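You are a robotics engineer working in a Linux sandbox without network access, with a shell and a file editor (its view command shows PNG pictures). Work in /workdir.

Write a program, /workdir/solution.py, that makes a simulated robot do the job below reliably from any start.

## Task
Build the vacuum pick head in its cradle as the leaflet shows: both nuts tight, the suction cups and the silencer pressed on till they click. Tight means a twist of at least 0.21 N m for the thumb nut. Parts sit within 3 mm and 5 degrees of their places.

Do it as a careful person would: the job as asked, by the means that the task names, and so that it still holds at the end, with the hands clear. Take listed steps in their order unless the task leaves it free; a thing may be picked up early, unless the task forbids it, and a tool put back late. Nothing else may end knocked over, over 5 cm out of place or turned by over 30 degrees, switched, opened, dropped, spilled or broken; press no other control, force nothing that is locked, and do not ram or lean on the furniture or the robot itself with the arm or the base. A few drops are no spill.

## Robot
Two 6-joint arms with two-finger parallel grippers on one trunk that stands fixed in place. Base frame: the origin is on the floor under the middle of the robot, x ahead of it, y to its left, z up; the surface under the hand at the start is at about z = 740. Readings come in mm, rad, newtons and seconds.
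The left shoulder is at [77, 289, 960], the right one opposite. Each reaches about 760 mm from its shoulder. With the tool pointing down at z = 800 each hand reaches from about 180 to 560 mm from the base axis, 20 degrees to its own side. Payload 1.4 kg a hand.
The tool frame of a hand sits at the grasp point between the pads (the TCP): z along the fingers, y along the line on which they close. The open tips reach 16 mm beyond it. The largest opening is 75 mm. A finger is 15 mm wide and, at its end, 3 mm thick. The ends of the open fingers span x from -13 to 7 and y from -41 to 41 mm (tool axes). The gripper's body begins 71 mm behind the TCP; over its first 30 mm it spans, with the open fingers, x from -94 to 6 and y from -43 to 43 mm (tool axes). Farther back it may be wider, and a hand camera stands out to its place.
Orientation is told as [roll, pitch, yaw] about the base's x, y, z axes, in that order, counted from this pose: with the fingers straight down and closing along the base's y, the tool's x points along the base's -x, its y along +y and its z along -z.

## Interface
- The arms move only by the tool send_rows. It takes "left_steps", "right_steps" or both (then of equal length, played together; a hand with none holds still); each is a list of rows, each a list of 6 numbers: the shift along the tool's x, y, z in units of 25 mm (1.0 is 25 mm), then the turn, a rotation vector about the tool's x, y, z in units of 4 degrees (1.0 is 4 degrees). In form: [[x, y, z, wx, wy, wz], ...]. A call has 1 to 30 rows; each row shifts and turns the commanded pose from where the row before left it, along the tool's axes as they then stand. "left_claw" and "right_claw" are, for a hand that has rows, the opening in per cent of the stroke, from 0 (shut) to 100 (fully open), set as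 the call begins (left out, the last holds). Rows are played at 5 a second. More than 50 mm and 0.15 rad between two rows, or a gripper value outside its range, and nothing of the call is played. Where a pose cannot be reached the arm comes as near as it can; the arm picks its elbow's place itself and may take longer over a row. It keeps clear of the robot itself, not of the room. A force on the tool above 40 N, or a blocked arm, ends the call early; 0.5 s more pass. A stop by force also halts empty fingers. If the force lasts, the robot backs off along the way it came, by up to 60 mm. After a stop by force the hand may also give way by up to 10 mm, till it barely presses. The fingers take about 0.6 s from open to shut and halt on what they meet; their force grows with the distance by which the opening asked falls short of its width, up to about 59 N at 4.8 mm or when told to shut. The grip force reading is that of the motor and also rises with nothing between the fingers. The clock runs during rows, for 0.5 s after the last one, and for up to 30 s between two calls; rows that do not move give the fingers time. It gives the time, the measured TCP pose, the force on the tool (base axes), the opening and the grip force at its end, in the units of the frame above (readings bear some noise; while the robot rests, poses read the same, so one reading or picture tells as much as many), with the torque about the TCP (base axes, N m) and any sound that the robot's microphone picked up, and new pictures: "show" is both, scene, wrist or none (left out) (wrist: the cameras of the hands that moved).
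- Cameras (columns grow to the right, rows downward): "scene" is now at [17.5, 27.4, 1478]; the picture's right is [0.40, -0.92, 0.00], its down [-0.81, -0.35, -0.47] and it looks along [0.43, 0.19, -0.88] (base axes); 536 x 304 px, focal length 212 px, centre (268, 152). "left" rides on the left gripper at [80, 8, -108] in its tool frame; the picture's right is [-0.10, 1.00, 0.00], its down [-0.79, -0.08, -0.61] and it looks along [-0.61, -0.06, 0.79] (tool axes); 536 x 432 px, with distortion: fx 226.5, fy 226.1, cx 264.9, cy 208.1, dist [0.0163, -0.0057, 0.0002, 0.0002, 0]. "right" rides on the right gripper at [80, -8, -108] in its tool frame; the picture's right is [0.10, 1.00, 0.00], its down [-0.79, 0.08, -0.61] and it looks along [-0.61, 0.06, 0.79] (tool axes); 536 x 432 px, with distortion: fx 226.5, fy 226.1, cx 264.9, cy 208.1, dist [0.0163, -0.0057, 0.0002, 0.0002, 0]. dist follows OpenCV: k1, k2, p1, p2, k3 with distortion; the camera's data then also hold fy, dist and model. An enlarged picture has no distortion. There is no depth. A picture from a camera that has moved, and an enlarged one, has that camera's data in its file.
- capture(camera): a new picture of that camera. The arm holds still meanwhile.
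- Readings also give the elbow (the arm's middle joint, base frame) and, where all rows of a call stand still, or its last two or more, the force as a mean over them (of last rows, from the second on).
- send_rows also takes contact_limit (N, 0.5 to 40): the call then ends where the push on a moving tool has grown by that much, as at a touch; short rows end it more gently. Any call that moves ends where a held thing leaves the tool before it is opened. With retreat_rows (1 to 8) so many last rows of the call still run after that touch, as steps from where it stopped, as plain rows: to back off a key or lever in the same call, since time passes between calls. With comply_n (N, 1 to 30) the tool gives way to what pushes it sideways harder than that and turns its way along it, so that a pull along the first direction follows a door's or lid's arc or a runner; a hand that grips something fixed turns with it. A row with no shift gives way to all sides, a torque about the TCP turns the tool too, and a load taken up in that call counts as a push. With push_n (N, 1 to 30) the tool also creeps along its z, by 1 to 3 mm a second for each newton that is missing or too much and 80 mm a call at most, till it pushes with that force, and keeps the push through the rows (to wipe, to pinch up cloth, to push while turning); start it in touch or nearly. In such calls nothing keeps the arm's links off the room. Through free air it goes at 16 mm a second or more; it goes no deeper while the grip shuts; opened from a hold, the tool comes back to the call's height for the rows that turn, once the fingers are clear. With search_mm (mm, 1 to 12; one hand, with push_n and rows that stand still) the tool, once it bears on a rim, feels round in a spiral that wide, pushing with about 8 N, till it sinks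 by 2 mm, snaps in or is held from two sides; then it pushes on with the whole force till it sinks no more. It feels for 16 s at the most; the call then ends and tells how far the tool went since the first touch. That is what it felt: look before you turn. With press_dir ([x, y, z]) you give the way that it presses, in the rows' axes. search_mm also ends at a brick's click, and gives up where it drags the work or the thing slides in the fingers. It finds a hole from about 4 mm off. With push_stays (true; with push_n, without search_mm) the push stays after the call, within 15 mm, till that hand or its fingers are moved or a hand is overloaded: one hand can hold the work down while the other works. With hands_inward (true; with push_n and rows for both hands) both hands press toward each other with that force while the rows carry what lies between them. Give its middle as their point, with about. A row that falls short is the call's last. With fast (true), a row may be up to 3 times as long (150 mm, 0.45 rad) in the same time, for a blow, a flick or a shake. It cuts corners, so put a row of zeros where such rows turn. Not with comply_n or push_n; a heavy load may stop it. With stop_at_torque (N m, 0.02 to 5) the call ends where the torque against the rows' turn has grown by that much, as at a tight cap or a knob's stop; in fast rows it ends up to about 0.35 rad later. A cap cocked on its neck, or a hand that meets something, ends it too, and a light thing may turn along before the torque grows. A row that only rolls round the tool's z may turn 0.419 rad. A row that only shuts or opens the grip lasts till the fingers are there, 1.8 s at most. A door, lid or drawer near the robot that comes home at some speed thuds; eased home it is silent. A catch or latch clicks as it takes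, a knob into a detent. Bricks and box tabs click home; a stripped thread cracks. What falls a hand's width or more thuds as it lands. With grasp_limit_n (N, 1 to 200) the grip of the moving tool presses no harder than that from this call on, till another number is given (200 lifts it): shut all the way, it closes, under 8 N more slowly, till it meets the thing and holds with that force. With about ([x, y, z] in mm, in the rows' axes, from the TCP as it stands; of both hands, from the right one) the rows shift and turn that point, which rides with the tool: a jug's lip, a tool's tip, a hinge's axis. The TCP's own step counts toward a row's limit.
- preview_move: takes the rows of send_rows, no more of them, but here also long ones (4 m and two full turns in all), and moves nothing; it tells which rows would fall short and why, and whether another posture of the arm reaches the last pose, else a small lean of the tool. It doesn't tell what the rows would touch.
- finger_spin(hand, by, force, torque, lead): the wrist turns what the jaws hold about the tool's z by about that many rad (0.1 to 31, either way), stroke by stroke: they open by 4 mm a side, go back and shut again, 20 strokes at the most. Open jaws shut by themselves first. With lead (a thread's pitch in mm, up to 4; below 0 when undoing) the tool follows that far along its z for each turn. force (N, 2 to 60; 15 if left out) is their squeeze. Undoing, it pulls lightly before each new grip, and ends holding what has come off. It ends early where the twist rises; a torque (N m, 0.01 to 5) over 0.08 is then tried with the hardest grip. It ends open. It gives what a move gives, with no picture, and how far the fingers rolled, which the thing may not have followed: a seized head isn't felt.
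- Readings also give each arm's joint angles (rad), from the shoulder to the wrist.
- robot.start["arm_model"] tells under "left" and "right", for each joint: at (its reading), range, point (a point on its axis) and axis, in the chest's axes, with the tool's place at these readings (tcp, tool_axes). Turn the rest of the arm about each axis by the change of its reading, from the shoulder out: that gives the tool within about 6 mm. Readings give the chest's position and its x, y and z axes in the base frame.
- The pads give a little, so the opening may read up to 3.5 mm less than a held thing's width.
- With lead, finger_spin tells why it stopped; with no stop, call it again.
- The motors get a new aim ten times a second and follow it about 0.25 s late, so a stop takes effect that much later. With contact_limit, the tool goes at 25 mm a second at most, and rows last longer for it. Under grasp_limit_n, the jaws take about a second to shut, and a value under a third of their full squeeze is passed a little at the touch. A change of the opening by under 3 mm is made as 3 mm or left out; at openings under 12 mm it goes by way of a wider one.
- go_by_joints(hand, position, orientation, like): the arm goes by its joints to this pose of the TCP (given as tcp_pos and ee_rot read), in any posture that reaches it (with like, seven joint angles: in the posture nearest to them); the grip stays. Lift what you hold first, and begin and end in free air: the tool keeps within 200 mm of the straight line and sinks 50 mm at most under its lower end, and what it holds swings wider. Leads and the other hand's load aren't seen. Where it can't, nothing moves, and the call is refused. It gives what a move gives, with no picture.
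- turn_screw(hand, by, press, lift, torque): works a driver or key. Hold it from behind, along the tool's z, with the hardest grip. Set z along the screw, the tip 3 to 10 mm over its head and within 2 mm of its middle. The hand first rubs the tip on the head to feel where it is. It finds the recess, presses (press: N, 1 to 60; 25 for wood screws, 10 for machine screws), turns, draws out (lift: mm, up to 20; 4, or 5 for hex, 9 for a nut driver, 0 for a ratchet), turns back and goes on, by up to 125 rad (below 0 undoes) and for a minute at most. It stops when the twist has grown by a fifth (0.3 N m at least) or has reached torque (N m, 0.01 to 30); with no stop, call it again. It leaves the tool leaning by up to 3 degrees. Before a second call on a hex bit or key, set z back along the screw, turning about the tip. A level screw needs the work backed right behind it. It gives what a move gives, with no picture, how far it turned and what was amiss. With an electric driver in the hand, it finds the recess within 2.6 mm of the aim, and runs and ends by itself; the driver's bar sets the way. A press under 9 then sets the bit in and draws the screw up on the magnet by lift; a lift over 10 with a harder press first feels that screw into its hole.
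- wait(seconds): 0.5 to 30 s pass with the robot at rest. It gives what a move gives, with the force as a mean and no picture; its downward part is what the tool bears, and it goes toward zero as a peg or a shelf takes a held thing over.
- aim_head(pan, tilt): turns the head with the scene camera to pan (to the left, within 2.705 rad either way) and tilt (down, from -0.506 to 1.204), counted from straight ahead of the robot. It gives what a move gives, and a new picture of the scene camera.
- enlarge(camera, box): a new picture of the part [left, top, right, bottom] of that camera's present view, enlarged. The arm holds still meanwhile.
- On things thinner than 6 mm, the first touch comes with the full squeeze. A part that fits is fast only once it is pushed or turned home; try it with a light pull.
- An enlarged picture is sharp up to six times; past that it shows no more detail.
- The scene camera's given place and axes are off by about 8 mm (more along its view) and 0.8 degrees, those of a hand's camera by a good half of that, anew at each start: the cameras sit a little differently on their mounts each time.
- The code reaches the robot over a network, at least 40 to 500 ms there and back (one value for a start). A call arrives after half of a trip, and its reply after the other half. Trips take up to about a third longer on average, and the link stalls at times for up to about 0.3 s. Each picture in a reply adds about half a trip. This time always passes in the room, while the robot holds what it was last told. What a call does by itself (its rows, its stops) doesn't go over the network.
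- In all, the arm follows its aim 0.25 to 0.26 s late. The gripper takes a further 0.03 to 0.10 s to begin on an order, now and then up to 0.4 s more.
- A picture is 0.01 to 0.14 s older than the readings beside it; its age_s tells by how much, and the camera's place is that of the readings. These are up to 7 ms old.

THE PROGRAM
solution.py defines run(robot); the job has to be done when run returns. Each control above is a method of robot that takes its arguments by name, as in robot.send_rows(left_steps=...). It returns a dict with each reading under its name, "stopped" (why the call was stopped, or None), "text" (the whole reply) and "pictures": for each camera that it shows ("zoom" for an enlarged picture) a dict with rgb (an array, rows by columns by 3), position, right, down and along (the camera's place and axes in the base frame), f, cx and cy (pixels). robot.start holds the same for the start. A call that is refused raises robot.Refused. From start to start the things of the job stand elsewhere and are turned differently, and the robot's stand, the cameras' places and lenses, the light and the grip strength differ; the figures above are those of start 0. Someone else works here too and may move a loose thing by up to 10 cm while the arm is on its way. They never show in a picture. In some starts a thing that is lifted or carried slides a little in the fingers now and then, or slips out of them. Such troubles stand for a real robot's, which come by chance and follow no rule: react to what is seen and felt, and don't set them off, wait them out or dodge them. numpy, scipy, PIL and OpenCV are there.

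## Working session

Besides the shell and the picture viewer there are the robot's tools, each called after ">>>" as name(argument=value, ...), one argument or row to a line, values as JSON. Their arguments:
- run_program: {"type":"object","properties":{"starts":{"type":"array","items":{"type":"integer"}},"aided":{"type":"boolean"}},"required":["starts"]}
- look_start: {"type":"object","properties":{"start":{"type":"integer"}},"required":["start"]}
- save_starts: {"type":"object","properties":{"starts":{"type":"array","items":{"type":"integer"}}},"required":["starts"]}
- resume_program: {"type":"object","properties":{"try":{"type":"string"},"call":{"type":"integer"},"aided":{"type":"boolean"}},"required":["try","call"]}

Start 0 reads:
t: 0.0
left_tcp_pos: [312.3, 113.6, 991.9]
left_ee_rot: [-0.012, 0.0, -0.006]
left_force: [0.3, 0.4, 0.0]
left_moment: [0.01, -0.01, 0.01]
left_finger_gap: 75.0
left_grip_force: 0.1
left_joint angles: [0.557, 0.297, 0.0, 1.435, 1.403, 1.56, 0.552]
left_elbow: [142.0, 249.0, 1212.0]
right_tcp_pos: [305.3, -134.7, 969.1]
right_ee_rot: [0.002, -0.003, 0.005]
right_force: [0.0, 0.5, -1.3]
right_moment: [0.02, -0.03, -0.01]
right_finger_gap: 75.0
right_grip_force: 0.0
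right_joint angles: [0.518, 0.23, 0.0, 1.611, 1.297, 1.571, 0.513]
right_elbow: [129.9, -260.0, 1216.9]
chest position: [0.2, 0.1, 960.1]
chest axes: [[1.0, 0.0004, 0.0], [-0.0004, 1.0, 0.0], [0.0, 0.0, 1.0]]
head pan, tilt: [0.407, 1.082]
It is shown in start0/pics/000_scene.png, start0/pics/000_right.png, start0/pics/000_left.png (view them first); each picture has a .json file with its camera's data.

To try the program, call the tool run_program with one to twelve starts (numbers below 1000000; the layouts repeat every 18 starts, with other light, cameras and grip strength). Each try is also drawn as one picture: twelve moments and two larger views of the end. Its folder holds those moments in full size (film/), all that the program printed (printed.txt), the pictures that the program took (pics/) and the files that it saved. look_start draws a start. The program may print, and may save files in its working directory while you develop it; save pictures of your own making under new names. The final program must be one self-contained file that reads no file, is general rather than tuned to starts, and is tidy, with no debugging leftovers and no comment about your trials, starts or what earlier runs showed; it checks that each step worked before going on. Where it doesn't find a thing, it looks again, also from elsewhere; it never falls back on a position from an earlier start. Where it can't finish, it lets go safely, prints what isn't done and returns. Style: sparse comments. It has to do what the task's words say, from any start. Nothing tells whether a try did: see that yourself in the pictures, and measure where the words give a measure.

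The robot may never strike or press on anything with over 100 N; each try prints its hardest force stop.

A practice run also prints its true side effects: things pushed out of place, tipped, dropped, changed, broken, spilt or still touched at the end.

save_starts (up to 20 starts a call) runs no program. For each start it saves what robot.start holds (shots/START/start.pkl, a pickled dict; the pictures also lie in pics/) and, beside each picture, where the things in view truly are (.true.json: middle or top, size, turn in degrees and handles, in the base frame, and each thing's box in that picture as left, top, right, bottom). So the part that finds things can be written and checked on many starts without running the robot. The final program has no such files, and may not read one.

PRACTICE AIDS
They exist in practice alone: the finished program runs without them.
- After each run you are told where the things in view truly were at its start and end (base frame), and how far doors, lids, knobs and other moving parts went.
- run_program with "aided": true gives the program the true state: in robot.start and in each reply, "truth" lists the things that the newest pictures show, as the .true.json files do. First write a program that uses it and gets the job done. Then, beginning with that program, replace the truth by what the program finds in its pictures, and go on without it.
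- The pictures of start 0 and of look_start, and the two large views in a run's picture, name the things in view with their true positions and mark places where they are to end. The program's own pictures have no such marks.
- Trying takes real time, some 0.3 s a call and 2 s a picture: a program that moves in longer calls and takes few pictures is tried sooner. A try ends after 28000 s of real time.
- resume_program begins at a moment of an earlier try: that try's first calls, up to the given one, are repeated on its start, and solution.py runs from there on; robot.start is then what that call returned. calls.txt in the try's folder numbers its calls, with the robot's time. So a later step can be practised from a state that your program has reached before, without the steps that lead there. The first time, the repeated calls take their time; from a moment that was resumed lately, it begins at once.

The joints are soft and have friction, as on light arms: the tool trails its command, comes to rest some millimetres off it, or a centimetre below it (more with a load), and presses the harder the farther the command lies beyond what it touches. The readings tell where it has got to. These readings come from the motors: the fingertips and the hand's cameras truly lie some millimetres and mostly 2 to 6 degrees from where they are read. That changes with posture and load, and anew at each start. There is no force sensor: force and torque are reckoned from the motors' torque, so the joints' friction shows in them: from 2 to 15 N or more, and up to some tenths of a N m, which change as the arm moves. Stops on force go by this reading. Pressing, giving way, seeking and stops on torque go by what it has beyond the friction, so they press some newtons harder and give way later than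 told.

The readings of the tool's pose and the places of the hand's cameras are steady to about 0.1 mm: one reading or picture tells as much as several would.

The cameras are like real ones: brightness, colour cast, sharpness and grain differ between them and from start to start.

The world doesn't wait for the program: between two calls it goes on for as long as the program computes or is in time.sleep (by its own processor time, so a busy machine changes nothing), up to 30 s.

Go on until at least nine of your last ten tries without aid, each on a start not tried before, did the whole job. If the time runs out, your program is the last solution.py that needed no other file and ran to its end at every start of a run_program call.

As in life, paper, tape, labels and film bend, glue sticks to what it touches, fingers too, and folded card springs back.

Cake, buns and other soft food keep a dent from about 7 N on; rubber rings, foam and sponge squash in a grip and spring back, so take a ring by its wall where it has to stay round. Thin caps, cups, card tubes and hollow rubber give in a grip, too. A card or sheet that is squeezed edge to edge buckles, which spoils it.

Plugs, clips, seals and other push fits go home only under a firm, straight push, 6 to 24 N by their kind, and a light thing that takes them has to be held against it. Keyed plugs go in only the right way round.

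```bash
cd /workdir; ls -laR . | head -50; cat start0/pics/*.json; nproc; free -g
```

```text
.:
total 16
drwxr-xr-x  4 agent agent 4096 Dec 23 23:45 .
drwxr-xr-x 22 root  root  4096 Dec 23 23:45 ..
drwxr-xr-x  2 agent agent 4096 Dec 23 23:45 pics
drwxr-xr-x  3 agent agent 4096 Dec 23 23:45 start0

./pics:
total 8
drwxr-xr-x 2 agent agent 4096 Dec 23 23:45 .
drwxr-xr-x 4 agent agent 4096 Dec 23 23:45 ..

./start0:
total 12
drwxr-xr-x 3 agent agent 4096 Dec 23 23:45 .
drwxr-xr-x 4 agent agent 4096 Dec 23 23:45 ..
drwxr-xr-x 2 agent agent 4096 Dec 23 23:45 pics

./start0/pics:
total 900
drwxr-xr-x 2 agent agent   4096 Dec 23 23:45 .
drwxr-xr-x 3 agent agent   4096 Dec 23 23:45 ..
-rw-r--r-- 1 agent agent    276 Jan  1  1970 000_left.json
-rw-r--r-- 1 agent agent 309816 Jan  1  1970 000_left.png
-rw-r--r-- 1 agent agent    274 Jan  1  1970 000_right.json
-rw-r--r-- 1 agent agent 318935 Jan  1  1970 000_right.png
-rw-r--r-- 1 agent agent    191 Jan  1  1970 000_scene.json
-rw-r--r-- 1 agent agent 269818 Jan  1  1970 000_scene.png
{"position": [232.2, 121.9, 1100.5], "right": [0.1031, 0.9946, -0.0126], "down": [0.7862, -0.0737, 0.6135], "along": [0.6092, -0.0731, -0.7896], "f": 226.5, "cx": 264.9, "cy": 208.1, "fy": 226.1, "dist": [0.0163, -0.0057, 0.0002, 0.0002, 0], "model": "radial", "age_s": 0.024}{"position": [225.2, -143.8, 1077.8], "right": [-0.1023, 0.9948, 0.0019], "down": [0.785, 0.0795, 0.6145], "along": [0.6111, 0.0643, -0.7889], "f": 226.5, "cx": 264.9, "cy": 208.1, "fy": 226.1, "dist": [0.0163, -0.0057, 0.0002, 0.0002, 0], "model": "radial", "age_s": 0.028}{"position": [17.5, 27.4, 1478.0], "right": [0.3963, -0.9181, 0.0], "down": [-0.8109, -0.35, -0.469], "along": [0.4306, 0.1859, -0.8832], "f": 211.7, "cx": 268.0, "cy": 152.0, "age_s": 0.026}2
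               total        used        free      shared  buff/cache   available
Mem:               3           0           3           0           0           3
Swap:              0           0           0
```

View /workdir/start0/pics/000_scene.png

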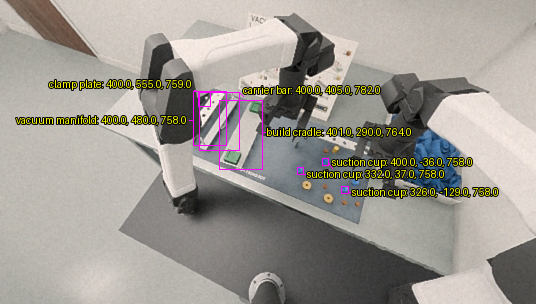

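View /workdir/start0/pics/000_right.png

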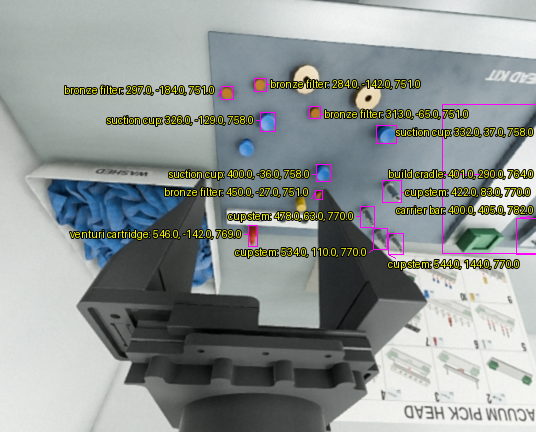

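View /workdir/start0/pics/000_left.png

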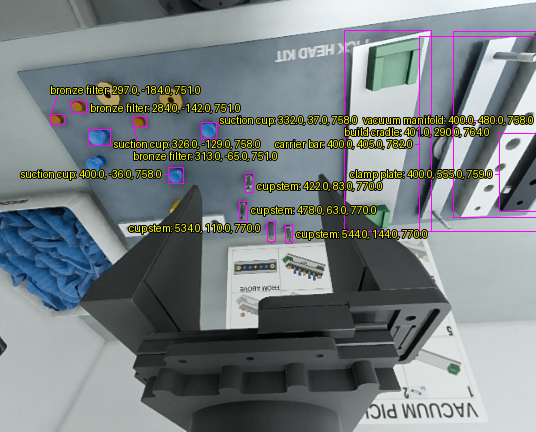

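>>> save_starts(
  starts=[0,1,2,3,4,5,6,7,8,9,10,11,12,13,14,15,16,17],
)

```text
shots/0: start.pkl, pics/000_scene.true.json, pics/000_right.true.json, pics/000_left.true.json
shots/1: start.pkl, pics/000_scene.true.json, pics/000_right.true.json, pics/000_left.true.json
shots/2: start.pkl, pics/000_scene.true.json, pics/000_right.true.json, pics/000_left.true.json
shots/3: start.pkl, pics/000_scene.true.json, pics/000_right.true.json, pics/000_left.true.json
shots/4: start.pkl, pics/000_scene.true.json, pics/000_right.true.json, pics/000_left.true.json
shots/5: start.pkl, pics/000_scene.true.json, pics/000_right.true.json, pics/000_left.true.json
shots/6: start.pkl, pics/000_scene.true.json, pics/000_right.true.json, pics/000_left.true.json
shots/7: start.pkl, pics/000_scene.true.json, pics/000_right.true.json, pics/000_left.true.json
shots/8: start.pkl, pics/000_scene.true.json, pics/000_right.true.json, pics/000_left.true.json
shots/9: start.pkl, pics/000_scene.true.json, pics/000_right.true.json, pics/000_left.true.json
shots/10: start.pkl, pics/000_scene.true.json, pics/000_right.true.json, pics/000_left.true.json
shots/11: start.pkl, pics/000_scene.true.json, pics/000_right.true.json, pics/000_left.true.json
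shots/12: start.pkl, pics/000_scene.true.json, pics/000_right.true.json, pics/000_left.true.json
shots/13: start.pkl, pics/000_scene.true.json, pics/000_right.true.json, pics/000_left.true.json
shots/14: start.pkl, pics/000_scene.true.json, pics/000_right.true.json, pics/000_left.true.json
shots/15: start.pkl, pics/000_scene.true.json, pics/000_right.true.json, pics/000_left.true.json
shots/16: start.pkl, pics/000_scene.true.json, pics/000_right.true.json, pics/000_left.true.json
shots/17: start.pkl, pics/000_scene.true.json, pics/000_right.true.json, pics/000_left.true.json
```

```bash
cd /workdir; ls shots/0/pics; cat shots/0/pics/000_scene.true.json; echo; cat shots/0/pics/000_right.true.json | head -c 3000; echo; python3 -c "
import pickle
d=pickle.load(open('shots/0/start.pkl','rb'))
for k,v in d.items():
    if k!='pictures': print(k,':',v)
print(d['pictures'].keys(), d['pictures']['left'].keys())
"; python3 -V; pip list 2>/dev/null; which gcc g++ cc
```

```text
000_left.json
000_left.png
000_left.true.json
000_right.json
000_right.png
000_right.true.json
000_scene.json
000_scene.png
000_scene.true.json
{"time_s": 0.0, "things": [{"name": "build cradle", "centre": [401.0, 290.0, 764.0], "size": [300.0, 90.0, 36.0], "yaw": -176.0, "tilt": 0, "foot_top_z": [746.0, 782.0], "box": [219, 100, 262, 169]}, {"name": "carrier bar", "centre": [400.0, 405.0, 782.0], "size": [270.0, 50.0, 72.0], "yaw": 0.0, "tilt": 0, "foot_top_z": [746.0, 818.0], "box": [199, 92, 239, 150]}, {"name": "vacuum manifold", "centre": [400.0, 480.0, 758.0], "size": [270.0, 44.0, 24.0], "yaw": 0.0, "tilt": 0, "foot_top_z": [746.0, 770.0], "box": [193, 91, 226, 145]}, {"name": "clamp plate", "centre": [400.0, 555.0, 759.0], "size": [270.0, 44.0, 8.0], "yaw": 0.0, "tilt": 0, "foot_top_z": [755.0, 763.0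], "box": [198, 91, 210, 106]}, {"name": "bronze filter", "centre": [297.0, -184.0, 751.0], "size": [14.0, 14.0, 10.0], "yaw": -43.0, "tilt": 0, "foot_top_z": [746.0, 756.0]}, {"name": "cup stem", "centre": [534.0, 110.0, 770.0], "size": [14.0, 14.0, 49.0], "yaw": -61.0, "tilt": 0, "foot_top_z": [746.0, 795.0]}, {"name": "bronze filter", "centre": [450.0, -27.0, 751.0], "size": [14.0, 14.0, 10.0], "yaw": 81.0, "tilt": 0, "foot_top_z": [746.0, 756.0]}, {"name": "cup stem", "centre": [544.0, 144.0, 770.0], "size": [14.0, 14.0, 49.0], "yaw": -159.0, "tilt": 0, "foot_top_z": [746.0, 795.0]}, {"name": "bronze filter", "centre": [284.0, -142.0, 751.0], "size": [14.0, 14.0, 10.0], "yaw": -58.0, "tilt": 0, "foot_top_z": [746.0, 756.0]}, {"name": "cup stem", "centre": [478.0, 63.0, 770.0], "size": [14.0, 14.0, 49.0], "yaw": 165.0, "tilt": 0, "foot_top_z": [746.0, 795.0]}, {"name": "bronze filter", "centre": [313.0, -65.0, 751.0], "size": [14.0, 14.0, 10.0], "yaw": -93.0, "tilt": 0, "foot_top_z": [746.0, 756.0]}, {"name": "cup stem", "centre": [422.0, 83.0, 770.0], "size": [14.0, 14.0, 49.0], "yaw": 42.0, "tilt": 0, "foot_top_z": [746.0, 795.0]}, {"name": "venturi cartridge", "centre": [546.0, -142.0, 769.0], "size": [18.0, 18.0, 47.0], "yaw": -9.0, "tilt": 0, "foot_top_z": [746.0, 793.0]}, {"name": "suction cup", "centre": [332.0, 37.0, 758.0], "size": [20.0, 20.0, 24.0], "yaw": 96.0, "tilt": 0, "foot_top_z": [746.0, 770.0], "box": [297, 167, 303, 174]}, {"name": "suction cup", "centre": [326.0, -129.0, 758.0], "size": [20.0, 20.0, 24.0], "yaw": -148.0, "tilt": 0, "foot_top_z": [746.0, 770.0], "box": [341, 186, 348, 193]}, {"name": "suction cup", "centre": [400.0, -36.0, 758.0], "size": [20.0, 20.0, 24.0], "yaw": -79.0, "tilt": 0, "foot_top_z": [746.0, 770.0], "box": [322, 158, 328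, 165]}]}
{"time_s": 0.0, "things": [{"name": "build cradle", "centre": [401.0, 290.0, 764.0], "size": [300.0, 90.0, 36.0], "yaw": -176.0, "tilt": 0, "foot_top_z": [746.0, 782.0], "box": [442, 104, 545, 253]}, {"name": "carrier bar", "centre": [400.0, 405.0, 782.0], "size": [270.0, 50.0, 72.0], "yaw": 0.0, "tilt": 0, "foot_top_z": [746.0, 818.0], "box": [516, 218, 545, 254]}, {"name": "vacuum manifold", "centre": [400.0, 480.0, 758.0], "size": [270.0, 44.0, 24.0], "yaw": 0.0, "tilt": 0, "foot_top_z": [746.0, 770.0]}, {"name": "clamp plate", "centre": [400.0, 555.0, 759.0], "size": [270.0, 44.0, 8.0], "yaw": 0.0, "tilt": 0, "foot_top_z": [755.0, 763.0]}, {"name": "bronze filter", "centre": [297.0, -184.0, 751.0], "size": [14.0, 14.0, 10.0], "yaw": -43.0, "tilt": 0, "foot_top_z": [746.0, 756.0], "box": [221, 86, 233, 99]}, {"name": "cup stem", "centre": [534.0, 110.0, 770.0], "size": [14.0, 14.0, 49.0], "yaw": -61.0, "tilt": 0, "foot_top_z": [746.0, 795.0], "box": [373, 228, 387, 249]}, {"name": "bronze filter", "centre": [450.0, -27.0, 751.0], "size": [14.0, 14.0, 10.0], "yaw": 81.0, "tilt": 0, "foot_top_z": [746.0, 756.0], "box": [315, 190, 322, 199]}, {"name": "cup stem", "centre": [544.0, 144.0, 770.0], "size": [14.0, 14.0, 49.0], "yaw": -159.0, "tilt": 0, "foot_top_z": [746.0, 795.0], "box": [388, 233, 403, 254]}, {"name": "bronze filter", "centre": [284.0, -142.0, 751.0], "size": [14.0, 14.0, 10.0], "yaw": -58.0, "tilt": 0, "foot_top_z": [746.0, 756.0], "box": [254, 78, 266, 91]}, {"name": "cup stem", "centre": [478.0, 63.0, 770.0], "size": [14.0, 14.0, 49.0], "yaw": 165.0, "tilt": 0, "foot_top_z": [746.0, 795.0], "box": [360, 206, 374, 227]}, {"name": "bronze filter", "centre": [313.0, -65.0, 751.0], "size": [14.0, 14.0, 10.0], "yaw": -93.0, "tilt": 0, "foot_top_z":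 [746.0, 756.0], "box": [309, 106, 320, 118]}, {"name": "cup stem", "centre": [422.0, 83.0, 770.0], "size": [14.0, 14.0, 49.0], "yaw": 42.0, "tilt": 0, "foot_top_z": [746.0, 795.0], "box": [382, 180, 401, 202]}, {"name": "venturi cartridge", "centre": [546.0, -142.0, 769.0], "size": [18.0, 18.0, 47.0], "yaw": -9.0, "tilt": 0, "foot_top_z": [746.0, 793.0], "box": [248, 225, 257, 246]}, {"name": "suction cup", "centre": [332.0, 37.0, 758.0], "size": [20.0, 20.0, 24.0], "yaw": 96.0, "tilt": 0, "foot_top_z": [746.0, 770.0], "box": [376, 125, 396, 143]}, {"name": "suction cup", "centre": [326.0, -129.0, 758.0], "size": [20.0, 20.0, 24.0], "yaw": -148.0, "tilt": 0, "foot_top_z": [746.0, 770.0], "box": [260, 112, 275, 131]}, {"name": "suction cup", "centre": [400.0, -36.0, 758.0], "size": [20.0, 20.0, 24.0], "yaw": -79.0, "tilt": 0, "foot_top_z": [746.0, 770.0], "box": [316, 164, 330, 181]}]}
stopped : None
text : t: 0.0
left_tcp_pos: [312.3, 113.6, 991.9]
left_ee_rot: [-0.012, 0.0, -0.006]
left_force: [0.3, 0.4, 0.0]
left_moment: [0.01, -0.01, 0.01]
left_finger_gap: 75.0
left_grip_force: 0.1
left_joint angles: [0.557, 0.297, 0.0, 1.435, 1.403, 1.56, 0.552]
left_elbow: [142.0, 249.0, 1212.0]
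right_tcp_pos: [305.3, -134.7, 969.1]
right_ee_rot: [0.002, -0.003, 0.005]
right_force: [0.0, 0.5, -1.3]
right_moment: [0.02, -0.03, -0.01]
right_finger_gap: 75.0
right_grip_force: 0.0
right_joint angles: [0.518, 0.23, 0.0, 1.611, 1.297, 1.571, 0.513]
right_elbow: [129.9, -260.0, 1216.9]
chest position: [0.2, 0.1, 960.1]
chest axes: [[1.0, 0.0004, 0.0], [-0.0004, 1.0, 0.0], [0.0, 0.0, 1.0]]
head pan, tilt: [0.407, 1.082]
t : 0.0
left_tcp_pos : [312.3, 113.6, 991.9]
left_ee_rot : [-0.012, 0.0, -0.006]
left_force : [0.3, 0.4, 0.0]
left_moment : [0.01, -0.01, 0.01]
left_finger_gap : 75.0
left_grip_force : 0.1
left_joint angles : [0.557, 0.297, 0.0, 1.435, 1.403, 1.56, 0.552]
left_elbow : [142.0, 249.0, 1212.0]
right_tcp_pos : [305.3, -134.7, 969.1]
right_ee_rot : [0.002, -0.003, 0.005]
right_force : [0.0, 0.5, -1.3]
right_moment : [0.02, -0.03, -0.01]
right_finger_gap : 75.0
right_grip_force : 0.0
right_joint angles : [0.518, 0.23, 0.0, 1.611, 1.297, 1.571, 0.513]
right_elbow : [129.9, -260.0, 1216.9]
chest position : [0.2, 0.1, 960.1]
chest axes : [[1.0, 0.0004, 0.0], [-0.0004, 1.0, 0.0], [0.0, 0.0, 1.0]]
head pan, tilt : [0.407, 1.082]
arm_model : {'left': {'at': [0.55746, 0.29706, 0.0, 1.43466, 1.40307, 1.56032, 0.55222], 'range': [[-2.58309, 3.01942], [-1.53589, 2.05949], [0.0, 0.0], [0.03491, 3.05433], [-1.53589, 1.53589], [0.03491, 3.10669], [-2.05949, 2.05949]], 'point': [[60.0, 300.0, -40.9], [77.0, 289.4, 0.0], [77.0, 289.4, 0.0], [142.5, 248.5, 252.4], [355.9, 115.5, 272.4], [389.9, 94.4, 198.7], [356.4, 114.8, 163.1]], 'axis': [[0.0, 0.0, -1.0], [0.529, 0.8486, 0.0], [0.0, 0.0, 0.0], [0.529, 0.8486, 0.0], [0.529, 0.8486, 0.0], [0.8486, -0.529, 0.0069], [-0.0003, 0.0126, 0.9999]], 'slides': [False, False, False, False, False, False, False], 'tcp': [312.4, 113.4, 32.1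], 'tool_axes': [[-1.0, 0.0053, -0.0004], [0.0053, 0.9999, -0.0126], [0.0003, -0.0126, -0.9999]]}, 'right': {'at': [0.51889, 0.23003, 0.0, 1.61024, 1.29765, 1.57045, 0.51382], 'range': [[-2.58309, 3.01942], [-1.53589, 2.05949], [0.0, 0.0], [0.03491, 3.05433], [-1.53589, 1.53589], [0.03491, 3.10669], [-2.05949, 2.05949]], 'point': [[60.0, -300.0, -40.9], [77.4, -290.1, 0.0], [77.4, -290.1, 0.0], [129.6, -260.2, 257.0], [348.6, -135.2, 249.7], [383.1, -115.5, 175.8], [348.9, -135.0, 140.4]], 'axis': [[0.0, 0.0, 1.0], [-0.4959, 0.8684, 0.0], [0.0, 0.0, 0.0], [-0.4959, 0.8684, 0.0], [-0.4959, 0.8684, 0.0], [-0.8684, -0.4959, -0.0038], [0.0032, 0.0021, -1.0]], 'slides': [False, False, False, False, False, False, False], 'tcp': [305.4, -134.9, 9.2], 'tool_axes': [[-1.0, -0.005, -0.0032], [-0.005, 1.0, 0.0021], [0.0032, 0.0021, -1.0]]}}
dict_keys(['scene', 'right', 'left']) dict_keys(['position', 'right', 'down', 'along', 'f', 'cx', 'cy', 'fy', 'dist', 'model', 'age_s', 'rgb'])
Python 3.13.15which: no gcc in (/usr/local/sbin:/usr/local/bin:/usr/sbin:/usr/bin:/sbin:/bin)
which: no g++ in (/usr/local/sbin:/usr/local/bin:/usr/sbin:/usr/bin:/sbin:/bin)
which: no cc in (/usr/local/sbin:/usr/local/bin:/usr/sbin:/usr/bin:/sbin:/bin)
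```

```bash
cd /workdir; python3 -c "
import numpy, scipy, cv2, PIL; print(numpy.__version__, scipy.__version__, cv2.__version__, PIL.__version__)
import pkgutil; print([m.name for m in pkgutil.iter_modules() if 'site-packages' in str(m.module_finder)])
"
python3 - <<'E'
import json,pickle
for s in range(18):
    th={}
    for c in ['scene','left','right']:
        for t in json.load(open(f'shots/{s}/pics/000_{c}.true.json'))['things']:
            th[(t['name'],tuple(t['centre']))]=t
    d=pickle.load(open(f'shots/{s}/start.pkl','rb'))
    print(s,d['left_tcp_pos'],d['right_tcp_pos'],d['head pan, tilt'],d['chest position'],d['chest axes'][0])
    for k in sorted(th):
        t=th[k]
        if s<3 or t['name'] in('build cradle','carrier bar','vacuum manifold','clamp plate'): print('   ',k,t['size'],t['yaw'],t['tilt'],t['foot_top_z'],{a:b for a,b in t.items() if a not in('name','centre','size','yaw','tilt','foot_top_z','box')})
E
```

```text
2.3.5 1.16.1 4.12.0 12.3.0
['OpenGL', 'PIL', 'absl', 'etils', 'fsspec', 'glfw', 'importlib_resources', 'mujoco', 'numpy', 'scipy', 'typing_extensions', 'zipp']
0 [312.3, 113.6, 991.9] [305.3, -134.7, 969.1] [0.407, 1.082] [0.2, 0.1, 960.1] [1.0, 0.0004, 0.0]
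    ('bronze filter', (284.0, -142.0, 751.0)) [14.0, 14.0, 10.0] -58.0 0 [746.0, 756.0] {}
    ('bronze filter', (297.0, -184.0, 751.0)) [14.0, 14.0, 10.0] -43.0 0 [746.0, 756.0] {}
    ('bronze filter', (313.0, -65.0, 751.0)) [14.0, 14.0, 10.0] -93.0 0 [746.0, 756.0] {}
    ('bronze filter', (450.0, -27.0, 751.0)) [14.0, 14.0, 10.0] 81.0 0 [746.0, 756.0] {}
    ('build cradle', (401.0, 290.0, 764.0)) [300.0, 90.0, 36.0] -176.0 0 [746.0, 782.0] {}
    ('carrier bar', (400.0, 405.0, 782.0)) [270.0, 50.0, 72.0] 0.0 0 [746.0, 818.0] {}
    ('clamp plate', (400.0, 555.0, 759.0)) [270.0, 44.0, 8.0] 0.0 0 [755.0, 763.0] {}
    ('cup stem', (422.0, 83.0, 770.0)) [14.0, 14.0, 49.0] 42.0 0 [746.0, 795.0] {}
    ('cup stem', (478.0, 63.0, 770.0)) [14.0, 14.0, 49.0] 165.0 0 [746.0, 795.0] {}
    ('cup stem', (534.0, 110.0, 770.0)) [14.0, 14.0, 49.0] -61.0 0 [746.0, 795.0] {}
    ('cup stem', (544.0, 144.0, 770.0)) [14.0, 14.0, 49.0] -159.0 0 [746.0, 795.0] {}
    ('suction cup', (326.0, -129.0, 758.0)) [20.0, 20.0, 24.0] -148.0 0 [746.0, 770.0] {}
    ('suction cup', (332.0, 37.0, 758.0)) [20.0, 20.0, 24.0] 96.0 0 [746.0, 770.0] {}
    ('suction cup', (400.0, -36.0, 758.0)) [20.0, 20.0, 24.0] -79.0 0 [746.0, 770.0] {}
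    ('vacuum manifold', (400.0, 480.0, 758.0)) [270.0, 44.0, 24.0] 0.0 0 [746.0, 770.0] {}
    ('venturi cartridge', (546.0, -142.0, 769.0)) [18.0, 18.0, 47.0] -9.0 0 [746.0, 793.0] {}
1 [270.0, 46.5, 970.1] [314.9, -237.3, 969.1] [0.26, 1.025] [-0.0, 0.1, 959.9] [1.0, 0.0, 0.0]
    ('bronze filter', (322.0, -215.0, 751.0)) [14.0, 14.0, 10.0] 163.0 0 [746.0, 756.0] {}
    ('bronze filter', (342.0, -282.0, 751.0)) [14.0, 14.0, 10.0] -73.0 0 [746.0, 756.0] {}
    ('bronze filter', (360.0, -199.0, 751.0)) [14.0, 14.0, 10.0] 73.0 0 [746.0, 756.0] {}
    ('bronze filter', (390.0, -146.0, 751.0)) [14.0, 14.0, 10.0] 33.0 0 [746.0, 756.0] {}
    ('build cradle', (434.0, 72.0, 764.0)) [300.0, 90.0, 36.0] 15.0 0 [746.0, 782.0] {}
    ('carrier bar', (450.0, 305.0, 782.0)) [270.0, 50.0, 72.0] 0.0 0 [746.0, 818.0] {}
    ('clamp plate', (450.0, 455.0, 759.0)) [270.0, 44.0, 8.0] 0.0 0 [755.0, 763.0] {}
    ('cup stem', (313.0, -250.0, 770.0)) [14.0, 14.0, 49.0] -61.0 0 [746.0, 795.0] {}
    ('cup stem', (597.0, -59.0, 770.0)) [14.0, 14.0, 49.0] 46.0 0 [746.0, 795.0] {}
    ('cup stem', (604.0, -98.0, 770.0)) [14.0, 14.0, 49.0] -120.0 0 [746.0, 795.0] {}
    ('cup stem', (685.0, -152.0, 764.0)) [14.0, 14.0, 49.0] -174.0 0 [740.0, 789.0] {}
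    ('suction cup', (321.0, -77.0, 758.0)) [20.0, 20.0, 24.0] 147.0 0 [746.0, 770.0] {}
    ('suction cup', (440.0, -149.0, 758.0)) [20.0, 20.0, 24.0] 117.0 0 [746.0, 770.0] {}
    ('suction cup', (471.0, -64.0, 758.0)) [20.0, 20.0, 24.0] -1.0 0 [746.0, 770.0] {}
    ('vacuum manifold', (423.0, 385.0, 758.0)) [270.0, 44.0, 24.0] -178.0 0 [746.0, 770.0] {}
    ('venturi cartridge', (531.0, -270.0, 769.0)) [18.0, 18.0, 47.0] 125.0 0 [746.0, 793.0] {}
2 [334.2, 210.3, 973.5] [267.4, -57.8, 968.5] [0.761, 1.134] [0.2, -0.0, 960.0] [1.0, 0.0, 0.0]
    ('bronze filter', (295.0, 67.0, 751.0)) [14.0, 14.0, 10.0] -105.0 0 [746.0, 756.0] {}
    ('bronze filter', (306.0, -20.0, 751.0)) [14.0, 14.0, 10.0] 164.0 0 [746.0, 756.0] {}
    ('bronze filter', (334.0, -82.0, 751.0)) [14.0, 14.0, 10.0] 85.0 0 [746.0, 756.0] {}
    ('bronze filter', (400.0, -72.0, 751.0)) [14.0, 14.0, 10.0] 57.0 0 [746.0, 756.0] {}
    ('build cradle', (420.0, 250.0, 764.0)) [300.0, 90.0, 36.0] -90.0 0 [746.0, 782.0] {}
    ('carrier bar', (400.0, 455.0, 782.0)) [270.0, 50.0, 72.0] 0.0 0 [746.0, 818.0] {}
    ('clamp plate', (400.0, 605.0, 759.0)) [270.0, 44.0, 8.0] 0.0 0 [755.0, 763.0] {}
    ('cup stem', (337.0, 127.0, 770.0)) [14.0, 14.0, 49.0] 53.0 0 [746.0, 795.0] {}
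    ('cup stem', (482.0, -50.0, 770.0)) [14.0, 14.0, 49.0] 7.0 0 [746.0, 795.0] {}
    ('cup stem', (494.0, 200.0, 770.0)) [14.0, 14.0, 49.0] -90.0 0 [746.0, 795.0] {}
    ('cup stem', (505.0, 292.0, 770.0)) [14.0, 14.0, 49.0] -135.0 0 [746.0, 795.0] {}
    ('suction cup', (282.0, -147.0, 758.0)) [20.0, 20.0, 24.0] 115.0 0 [746.0, 770.0] {}
    ('suction cup', (385.0, -111.0, 758.0)) [20.0, 20.0, 24.0] 135.0 0 [746.0, 770.0] {}
    ('suction cup', (467.0, 22.0, 758.0)) [20.0, 20.0, 24.0] -1.0 0 [746.0, 770.0] {}
    ('vacuum manifold', (400.0, 530.0, 758.0)) [270.0, 44.0, 24.0] 0.0 0 [746.0, 770.0] {}
    ('venturi cartridge', (575.0, -83.0, 763.0)) [18.0, 18.0, 47.0] -127.0 0 [740.0, 787.0] {}
3 [297.8, 403.9, 965.8] [276.7, -187.2, 1029.1] [0.145, 1.054] [-0.1, -0.0, 960.1] [1.0, 0.0, 0.0]
    ('build cradle', (470.0, 100.0, 764.0)) [300.0, 90.0, 36.0] -90.0 0 [746.0, 782.0] {}
    ('carrier bar', (402.0, 305.0, 782.0)) [270.0, 50.0, 72.0] -176.0 0 [746.0, 818.0] {}
    ('clamp plate', (450.0, 455.0, 759.0)) [270.0, 44.0, 8.0] 0.0 0 [755.0, 763.0] {}
    ('vacuum manifold', (450.0, 380.0, 758.0)) [270.0, 44.0, 24.0] 0.0 0 [746.0, 770.0] {}
4 [288.1, 167.8, 989.2] [246.7, -109.6, 1025.0] [0.445, 1.087] [0.1, -0.1, 960.0] [1.0, 0.0, 0.0]
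    ('build cradle', (420.0, 200.0, 764.0)) [300.0, 90.0, 36.0] -90.0 0 [746.0, 782.0] {}
    ('carrier bar', (400.0, 405.0, 782.0)) [270.0, 50.0, 72.0] 0.0 0 [746.0, 818.0] {}
    ('clamp plate', (400.0, 555.0, 759.0)) [270.0, 44.0, 8.0] 0.0 0 [755.0, 763.0] {}
    ('vacuum manifold', (400.0, 480.0, 758.0)) [270.0, 44.0, 24.0] 0.0 0 [746.0, 770.0] {}
5 [300.2, 150.6, 969.5] [294.3, -155.4, 1023.8] [0.447, 1.087] [-0.0, 0.0, 960.0] [1.0, 0.0004, 0.0]
    ('build cradle', (477.0, 203.0, 764.0)) [300.0, 90.0, 36.0] -169.0 0 [746.0, 782.0] {}
    ('carrier bar', (500.0, 405.0, 782.0)) [270.0, 50.0, 72.0] 0.0 0 [746.0, 818.0] {}
    ('clamp plate', (500.0, 555.0, 759.0)) [270.0, 44.0, 8.0] 0.0 0 [755.0, 763.0] {}
    ('vacuum manifold', (500.0, 480.0, 758.0)) [270.0, 44.0, 24.0] 0.0 0 [746.0, 770.0] {}
6 [270.2, 51.9, 969.3] [310.1, -285.6, 968.9] [0.3, 1.079] [0.2, 0.0, 960.0] [1.0, 0.0, 0.0]
    ('build cradle', (470.0, 100.0, 764.0)) [300.0, 90.0, 36.0] -90.0 0 [746.0, 782.0] {}
    ('carrier bar', (450.0, 305.0, 782.0)) [270.0, 50.0, 72.0] 0.0 0 [746.0, 818.0] {}
    ('clamp plate', (450.0, 455.0, 759.0)) [270.0, 44.0, 8.0] 0.0 0 [755.0, 763.0] {}
    ('vacuum manifold', (450.0, 380.0, 758.0)) [270.0, 44.0, 24.0] 0.0 0 [746.0, 770.0] {}
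7 [285.4, 172.7, 1032.6] [314.6, -108.5, 969.5] [0.457, 1.124] [0.2, 0.0, 960.0] [1.0, 0.0, 0.0]
    ('build cradle', (325.0, 232.0, 764.0)) [300.0, 90.0, 36.0] 174.0 0 [746.0, 782.0] {}
    ('carrier bar', (350.0, 455.0, 782.0)) [270.0, 50.0, 72.0] 0.0 0 [746.0, 818.0] {}
    ('clamp plate', (350.0, 605.0, 759.0)) [270.0, 44.0, 8.0] 0.0 0 [755.0, 763.0] {}
    ('vacuum manifold', (350.0, 530.0, 758.0)) [270.0, 44.0, 24.0] 0.0 0 [746.0, 770.0] {}
8 [267.1, 52.7, 970.0] [337.0, -200.8, 969.4] [0.316, 1.086] [-0.1, 0.1, 960.1] [1.0, 0.0, 0.0]
    ('build cradle', (420.0, 150.0, 764.0)) [300.0, 90.0, 36.0] -90.0 0 [746.0, 782.0] {}
    ('carrier bar', (400.0, 355.0, 782.0)) [270.0, 50.0, 72.0] 0.0 0 [746.0, 818.0] {}
    ('clamp plate', (400.0, 505.0, 759.0)) [270.0, 44.0, 8.0] 0.0 0 [755.0, 763.0] {}
    ('vacuum manifold', (400.0, 430.0, 758.0)) [270.0, 44.0, 24.0] 0.0 0 [746.0, 770.0] {}
9 [318.8, 232.0, 967.0] [262.9, -69.6, 968.8] [0.75, 1.058] [0.0, 0.1, 959.9] [1.0, 0.0004, 0.0]
    ('build cradle', (370.0, 250.0, 764.0)) [300.0, 90.0, 36.0] -90.0 0 [746.0, 782.0] {}
    ('carrier bar', (350.0, 455.0, 782.0)) [270.0, 50.0, 72.0] 0.0 0 [746.0, 818.0] {}
    ('clamp plate', (350.0, 605.0, 759.0)) [270.0, 44.0, 8.0] 0.0 0 [755.0, 763.0] {}
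    ('vacuum manifold', (350.0, 530.0, 758.0)) [270.0, 44.0, 24.0] 0.0 0 [746.0, 770.0] {}
10 [256.2, 92.6, 1025.2] [297.5, -152.6, 969.7] [0.347, 1.103] [0.1, -0.1, 959.8] [1.0, 0.0004, 0.0]
    ('build cradle', (390.0, 200.0, 764.0)) [300.0, 90.0, 36.0] -120.0 0 [746.0, 782.0] {}
    ('carrier bar', (400.0, 405.0, 782.0)) [270.0, 50.0, 72.0] 0.0 0 [746.0, 818.0] {}
    ('clamp plate', (400.0, 555.0, 759.0)) [270.0, 44.0, 8.0] 0.0 0 [755.0, 763.0] {}
    ('vacuum manifold', (474.0, 479.0, 758.0)) [270.0, 44.0, 24.0] -3.0 0 [746.0, 770.0] {}
11 [265.8, 68.3, 970.2] [303.9, -137.5, 969.6] [0.337, 1.072] [0.0, 0.1, 960.0] [1.0, 0.0004, 0.0]
    ('build cradle', (492.0, 169.0, 764.0)) [300.0, 90.0, 36.0] -30.0 0 [746.0, 782.0] {}
    ('carrier bar', (500.0, 355.0, 782.0)) [270.0, 50.0, 72.0] 0.0 0 [746.0, 818.0] {}
    ('clamp plate', (500.0, 505.0, 759.0)) [270.0, 44.0, 8.0] 0.0 0 [755.0, 763.0] {}
    ('vacuum manifold', (500.0, 430.0, 758.0)) [270.0, 44.0, 24.0] 0.0 0 [746.0, 770.0] {}
12 [284.9, 426.4, 966.5] [328.7, -219.1, 968.1] [0.175, 1.086] [-0.1, -0.1, 959.8] [1.0, 0.0, 0.0]
    ('build cradle', (420.0, 150.0, 764.0)) [300.0, 90.0, 36.0] -90.0 0 [746.0, 782.0] {}
    ('carrier bar', (400.0, 355.0, 782.0)) [270.0, 50.0, 72.0] 0.0 0 [746.0, 818.0] {}
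    ('clamp plate', (400.0, 505.0, 759.0)) [270.0, 44.0, 8.0] 0.0 0 [755.0, 763.0] {}
    ('vacuum manifold', (521.0, 432.0, 758.0)) [270.0, 44.0, 24.0] -6.0 0 [746.0, 770.0] {}
13 [261.3, 85.0, 1001.2] [298.5, -148.1, 968.0] [0.3, 1.028] [-0.1, -0.0, 960.1] [1.0, 0.0004, 0.0]
    ('build cradle', (470.0, 150.0, 764.0)) [300.0, 90.0, 36.0] -90.0 0 [746.0, 782.0] {}
    ('carrier bar', (450.0, 355.0, 782.0)) [270.0, 50.0, 72.0] 0.0 0 [746.0, 818.0] {}
    ('clamp plate', (450.0, 505.0, 759.0)) [270.0, 44.0, 8.0] 0.0 0 [755.0, 763.0] {}
    ('vacuum manifold', (463.0, 612.0, 752.0)) [270.0, 44.0, 24.0] -177.0 0 [740.0, 764.0] {}
14 [270.2, 38.4, 1000.8] [312.0, -297.7, 1002.9] [0.457, 1.187] [-0.1, -0.0, 960.2] [1.0, 0.0, 0.0]
    ('build cradle', (320.0, 118.0, 764.0)) [300.0, 90.0, 36.0] -33.0 0 [746.0, 782.0] {}
    ('carrier bar', (351.0, 350.0, 782.0)) [270.0, 50.0, 72.0] 8.0 0 [746.0, 818.0] {}
    ('clamp plate', (300.0, 505.0, 759.0)) [270.0, 44.0, 8.0] 0.0 0 [755.0, 763.0] {}
    ('vacuum manifold', (300.0, 430.0, 758.0)) [270.0, 44.0, 24.0] 0.0 0 [746.0, 770.0] {}
15 [272.7, 28.2, 969.5] [277.8, -279.1, 1025.9] [0.08, 1.159] [0.2, -0.1, 959.9] [1.0, 0.0004, 0.0]
    ('build cradle', (320.0, 100.0, 764.0)) [300.0, 90.0, 36.0] -90.0 0 [746.0, 782.0] {}
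    ('carrier bar', (300.0, 305.0, 782.0)) [270.0, 50.0, 72.0] 0.0 0 [746.0, 818.0] {}
    ('clamp plate', (300.0, 455.0, 759.0)) [270.0, 44.0, 8.0] 0.0 0 [755.0, 763.0] {}
    ('vacuum manifold', (300.0, 380.0, 758.0)) [270.0, 44.0, 24.0] 0.0 0 [746.0, 770.0] {}
16 [311.8, 120.9, 971.9] [296.2, -153.9, 968.9] [0.374, 1.103] [-0.0, 0.1, 960.1] [1.0, 0.0004, 0.0]
    ('build cradle', (255.0, 214.0, 764.0)) [300.0, 90.0, 36.0] -85.0 0 [746.0, 782.0] {}
    ('carrier bar', (300.0, 405.0, 782.0)) [270.0, 50.0, 72.0] 0.0 0 [746.0, 818.0] {}
    ('clamp plate', (300.0, 555.0, 759.0)) [270.0, 44.0, 8.0] 0.0 0 [755.0, 763.0] {}
    ('vacuum manifold', (300.0, 480.0, 758.0)) [270.0, 44.0, 24.0] 0.0 0 [746.0, 770.0] {}
17 [285.0, 428.7, 999.0] [348.6, -188.9, 968.2] [0.182, 1.121] [0.1, -0.1, 959.8] [1.0, 0.0, 0.0]
    ('build cradle', (370.0, 150.0, 764.0)) [300.0, 90.0, 36.0] -90.0 0 [746.0, 782.0] {}
    ('carrier bar', (350.0, 355.0, 782.0)) [270.0, 50.0, 72.0] 0.0 0 [746.0, 818.0] {}
    ('clamp plate', (350.0, 505.0, 759.0)) [270.0, 44.0, 8.0] 0.0 0 [755.0, 763.0] {}
    ('vacuum manifold', (350.0, 430.0, 758.0)) [270.0, 44.0, 24.0] 0.0 0 [746.0, 770.0] {}
```

>>> look_start(
  start=1,
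)

```text
t: 0.0
left_tcp_pos: [270.0, 46.5, 970.1]
left_ee_rot: [-0.002, -0.01, -0.005]
left_force: [-0.5, -0.2, -0.8]
left_moment: [-0.01, 0.03, 0.01]
left_finger_gap: 75.0
left_grip_force: 0.0
left_joint angles: [0.787, 0.328, 0.0, 1.48, 1.326, 1.578, 0.782]
left_elbow: [134.0, 226.1, 1209.9]
right_tcp_pos: [314.9, -237.3, 969.1]
right_ee_rot: [0.012, -0.003, 0.0]
right_force: [0.3, 0.1, -0.4]
right_moment: [0.04, -0.02, 0.03]
right_finger_gap: 75.0
right_grip_force: 0.0
right_joint angles: [0.201, 0.122, 0.0, 1.738, 1.274, 1.56, 0.201]
right_elbow: [110.9, -290.1, 1221.9]
chest position: [-0.0, 0.1, 959.9]
chest axes: [[1.0, 0.0, 0.0], [0.0, 1.0, 0.0], [0.0, 0.0, 1.0]]
head pan, tilt: [0.26, 1.025]
pictures: runs/002_start1/pics/000_scene.png, runs/002_start1/pics/000_right.png, runs/002_start1/pics/000_left.png
```

View /workdir/runs/002_start1/pics/000_scene.png

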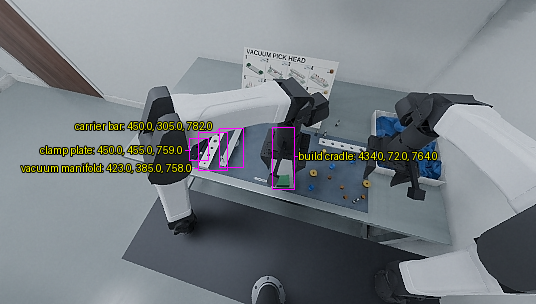

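```bash
cd /workdir; mkdir -p tmp; python3 - <<'E'
from PIL import Image
W=Image.new('RGB',(536*3,304*6))
for s in range(18):
    W.paste(Image.open(f'shots/{s}/pics/000_scene.png'),((s%3)*536,(s//3)*304))
W.save('tmp/all_scene.png')
E
```

```text
(no output)
```

View /workdir/tmp/all_scene.png

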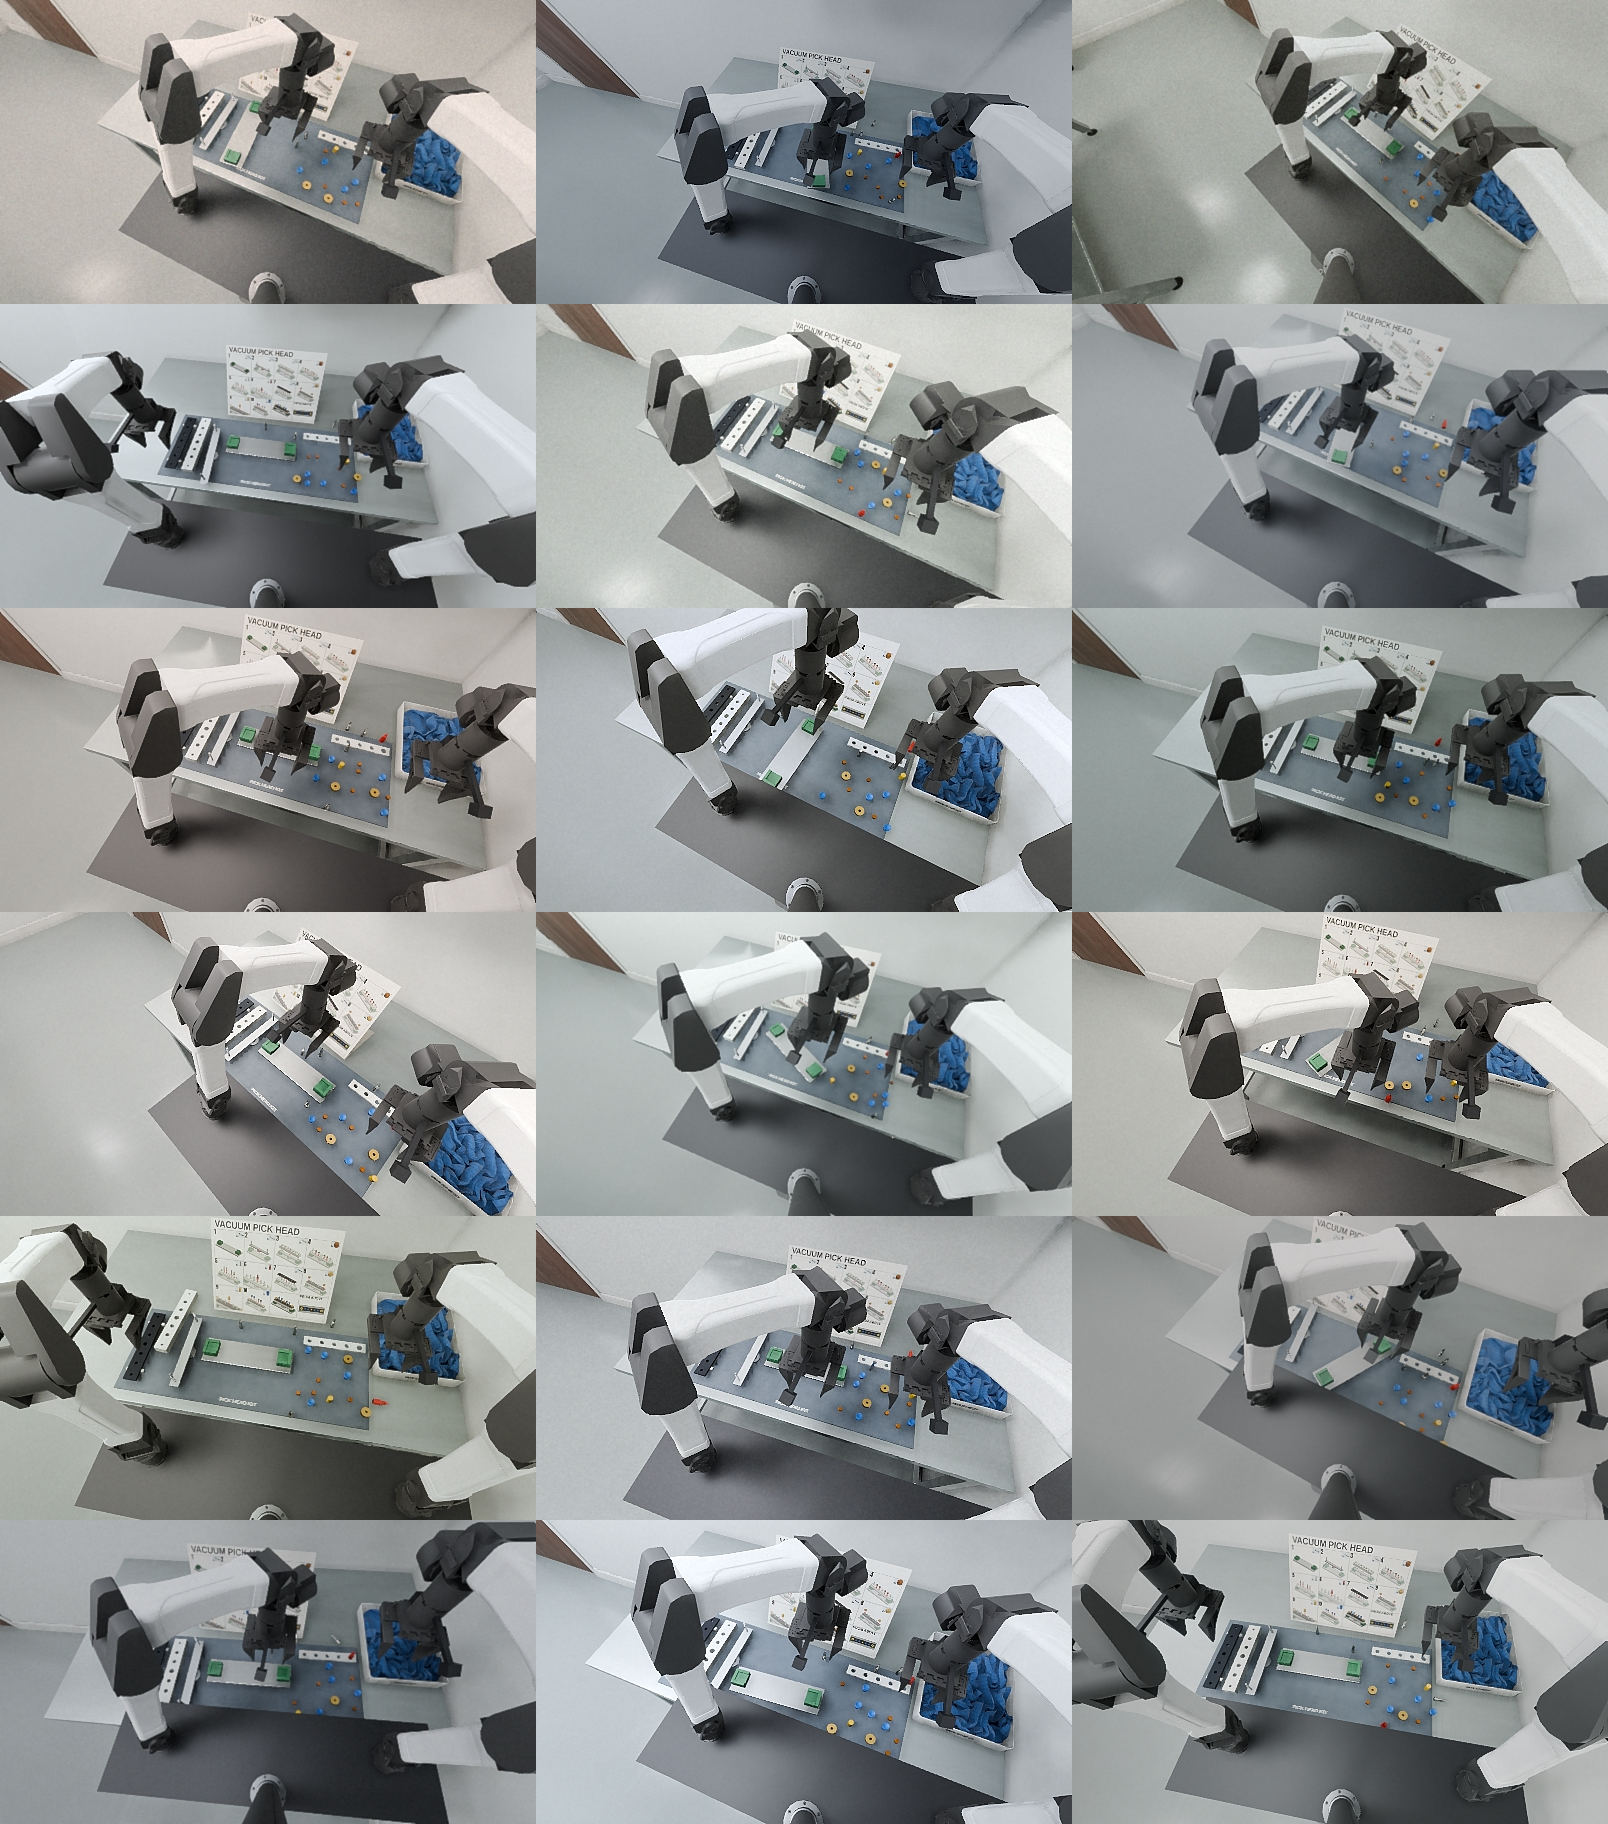

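```bash
cd /workdir; cat > solution.py <<'E'
import numpy as np, json
def run(robot):
    print(json.dumps(robot.start.get('truth')))
    for box in ([205,0,345,110],[208,15,278,68],[272,15,342,68],[208,52,278,105],[272,55,342,108],[120,70,220,190],[190,100,320,180],[280,90,400,210]):
        r=robot.enlarge(camera='scene',box=box)
        print(r['text']); print({k:(v if k!='rgb' else v.shape) for k,v in r['pictures']['zoom'].items()}, list(r.keys()))
    print(json.dumps(r.get('truth')))
E
```

```text
(no output)
```

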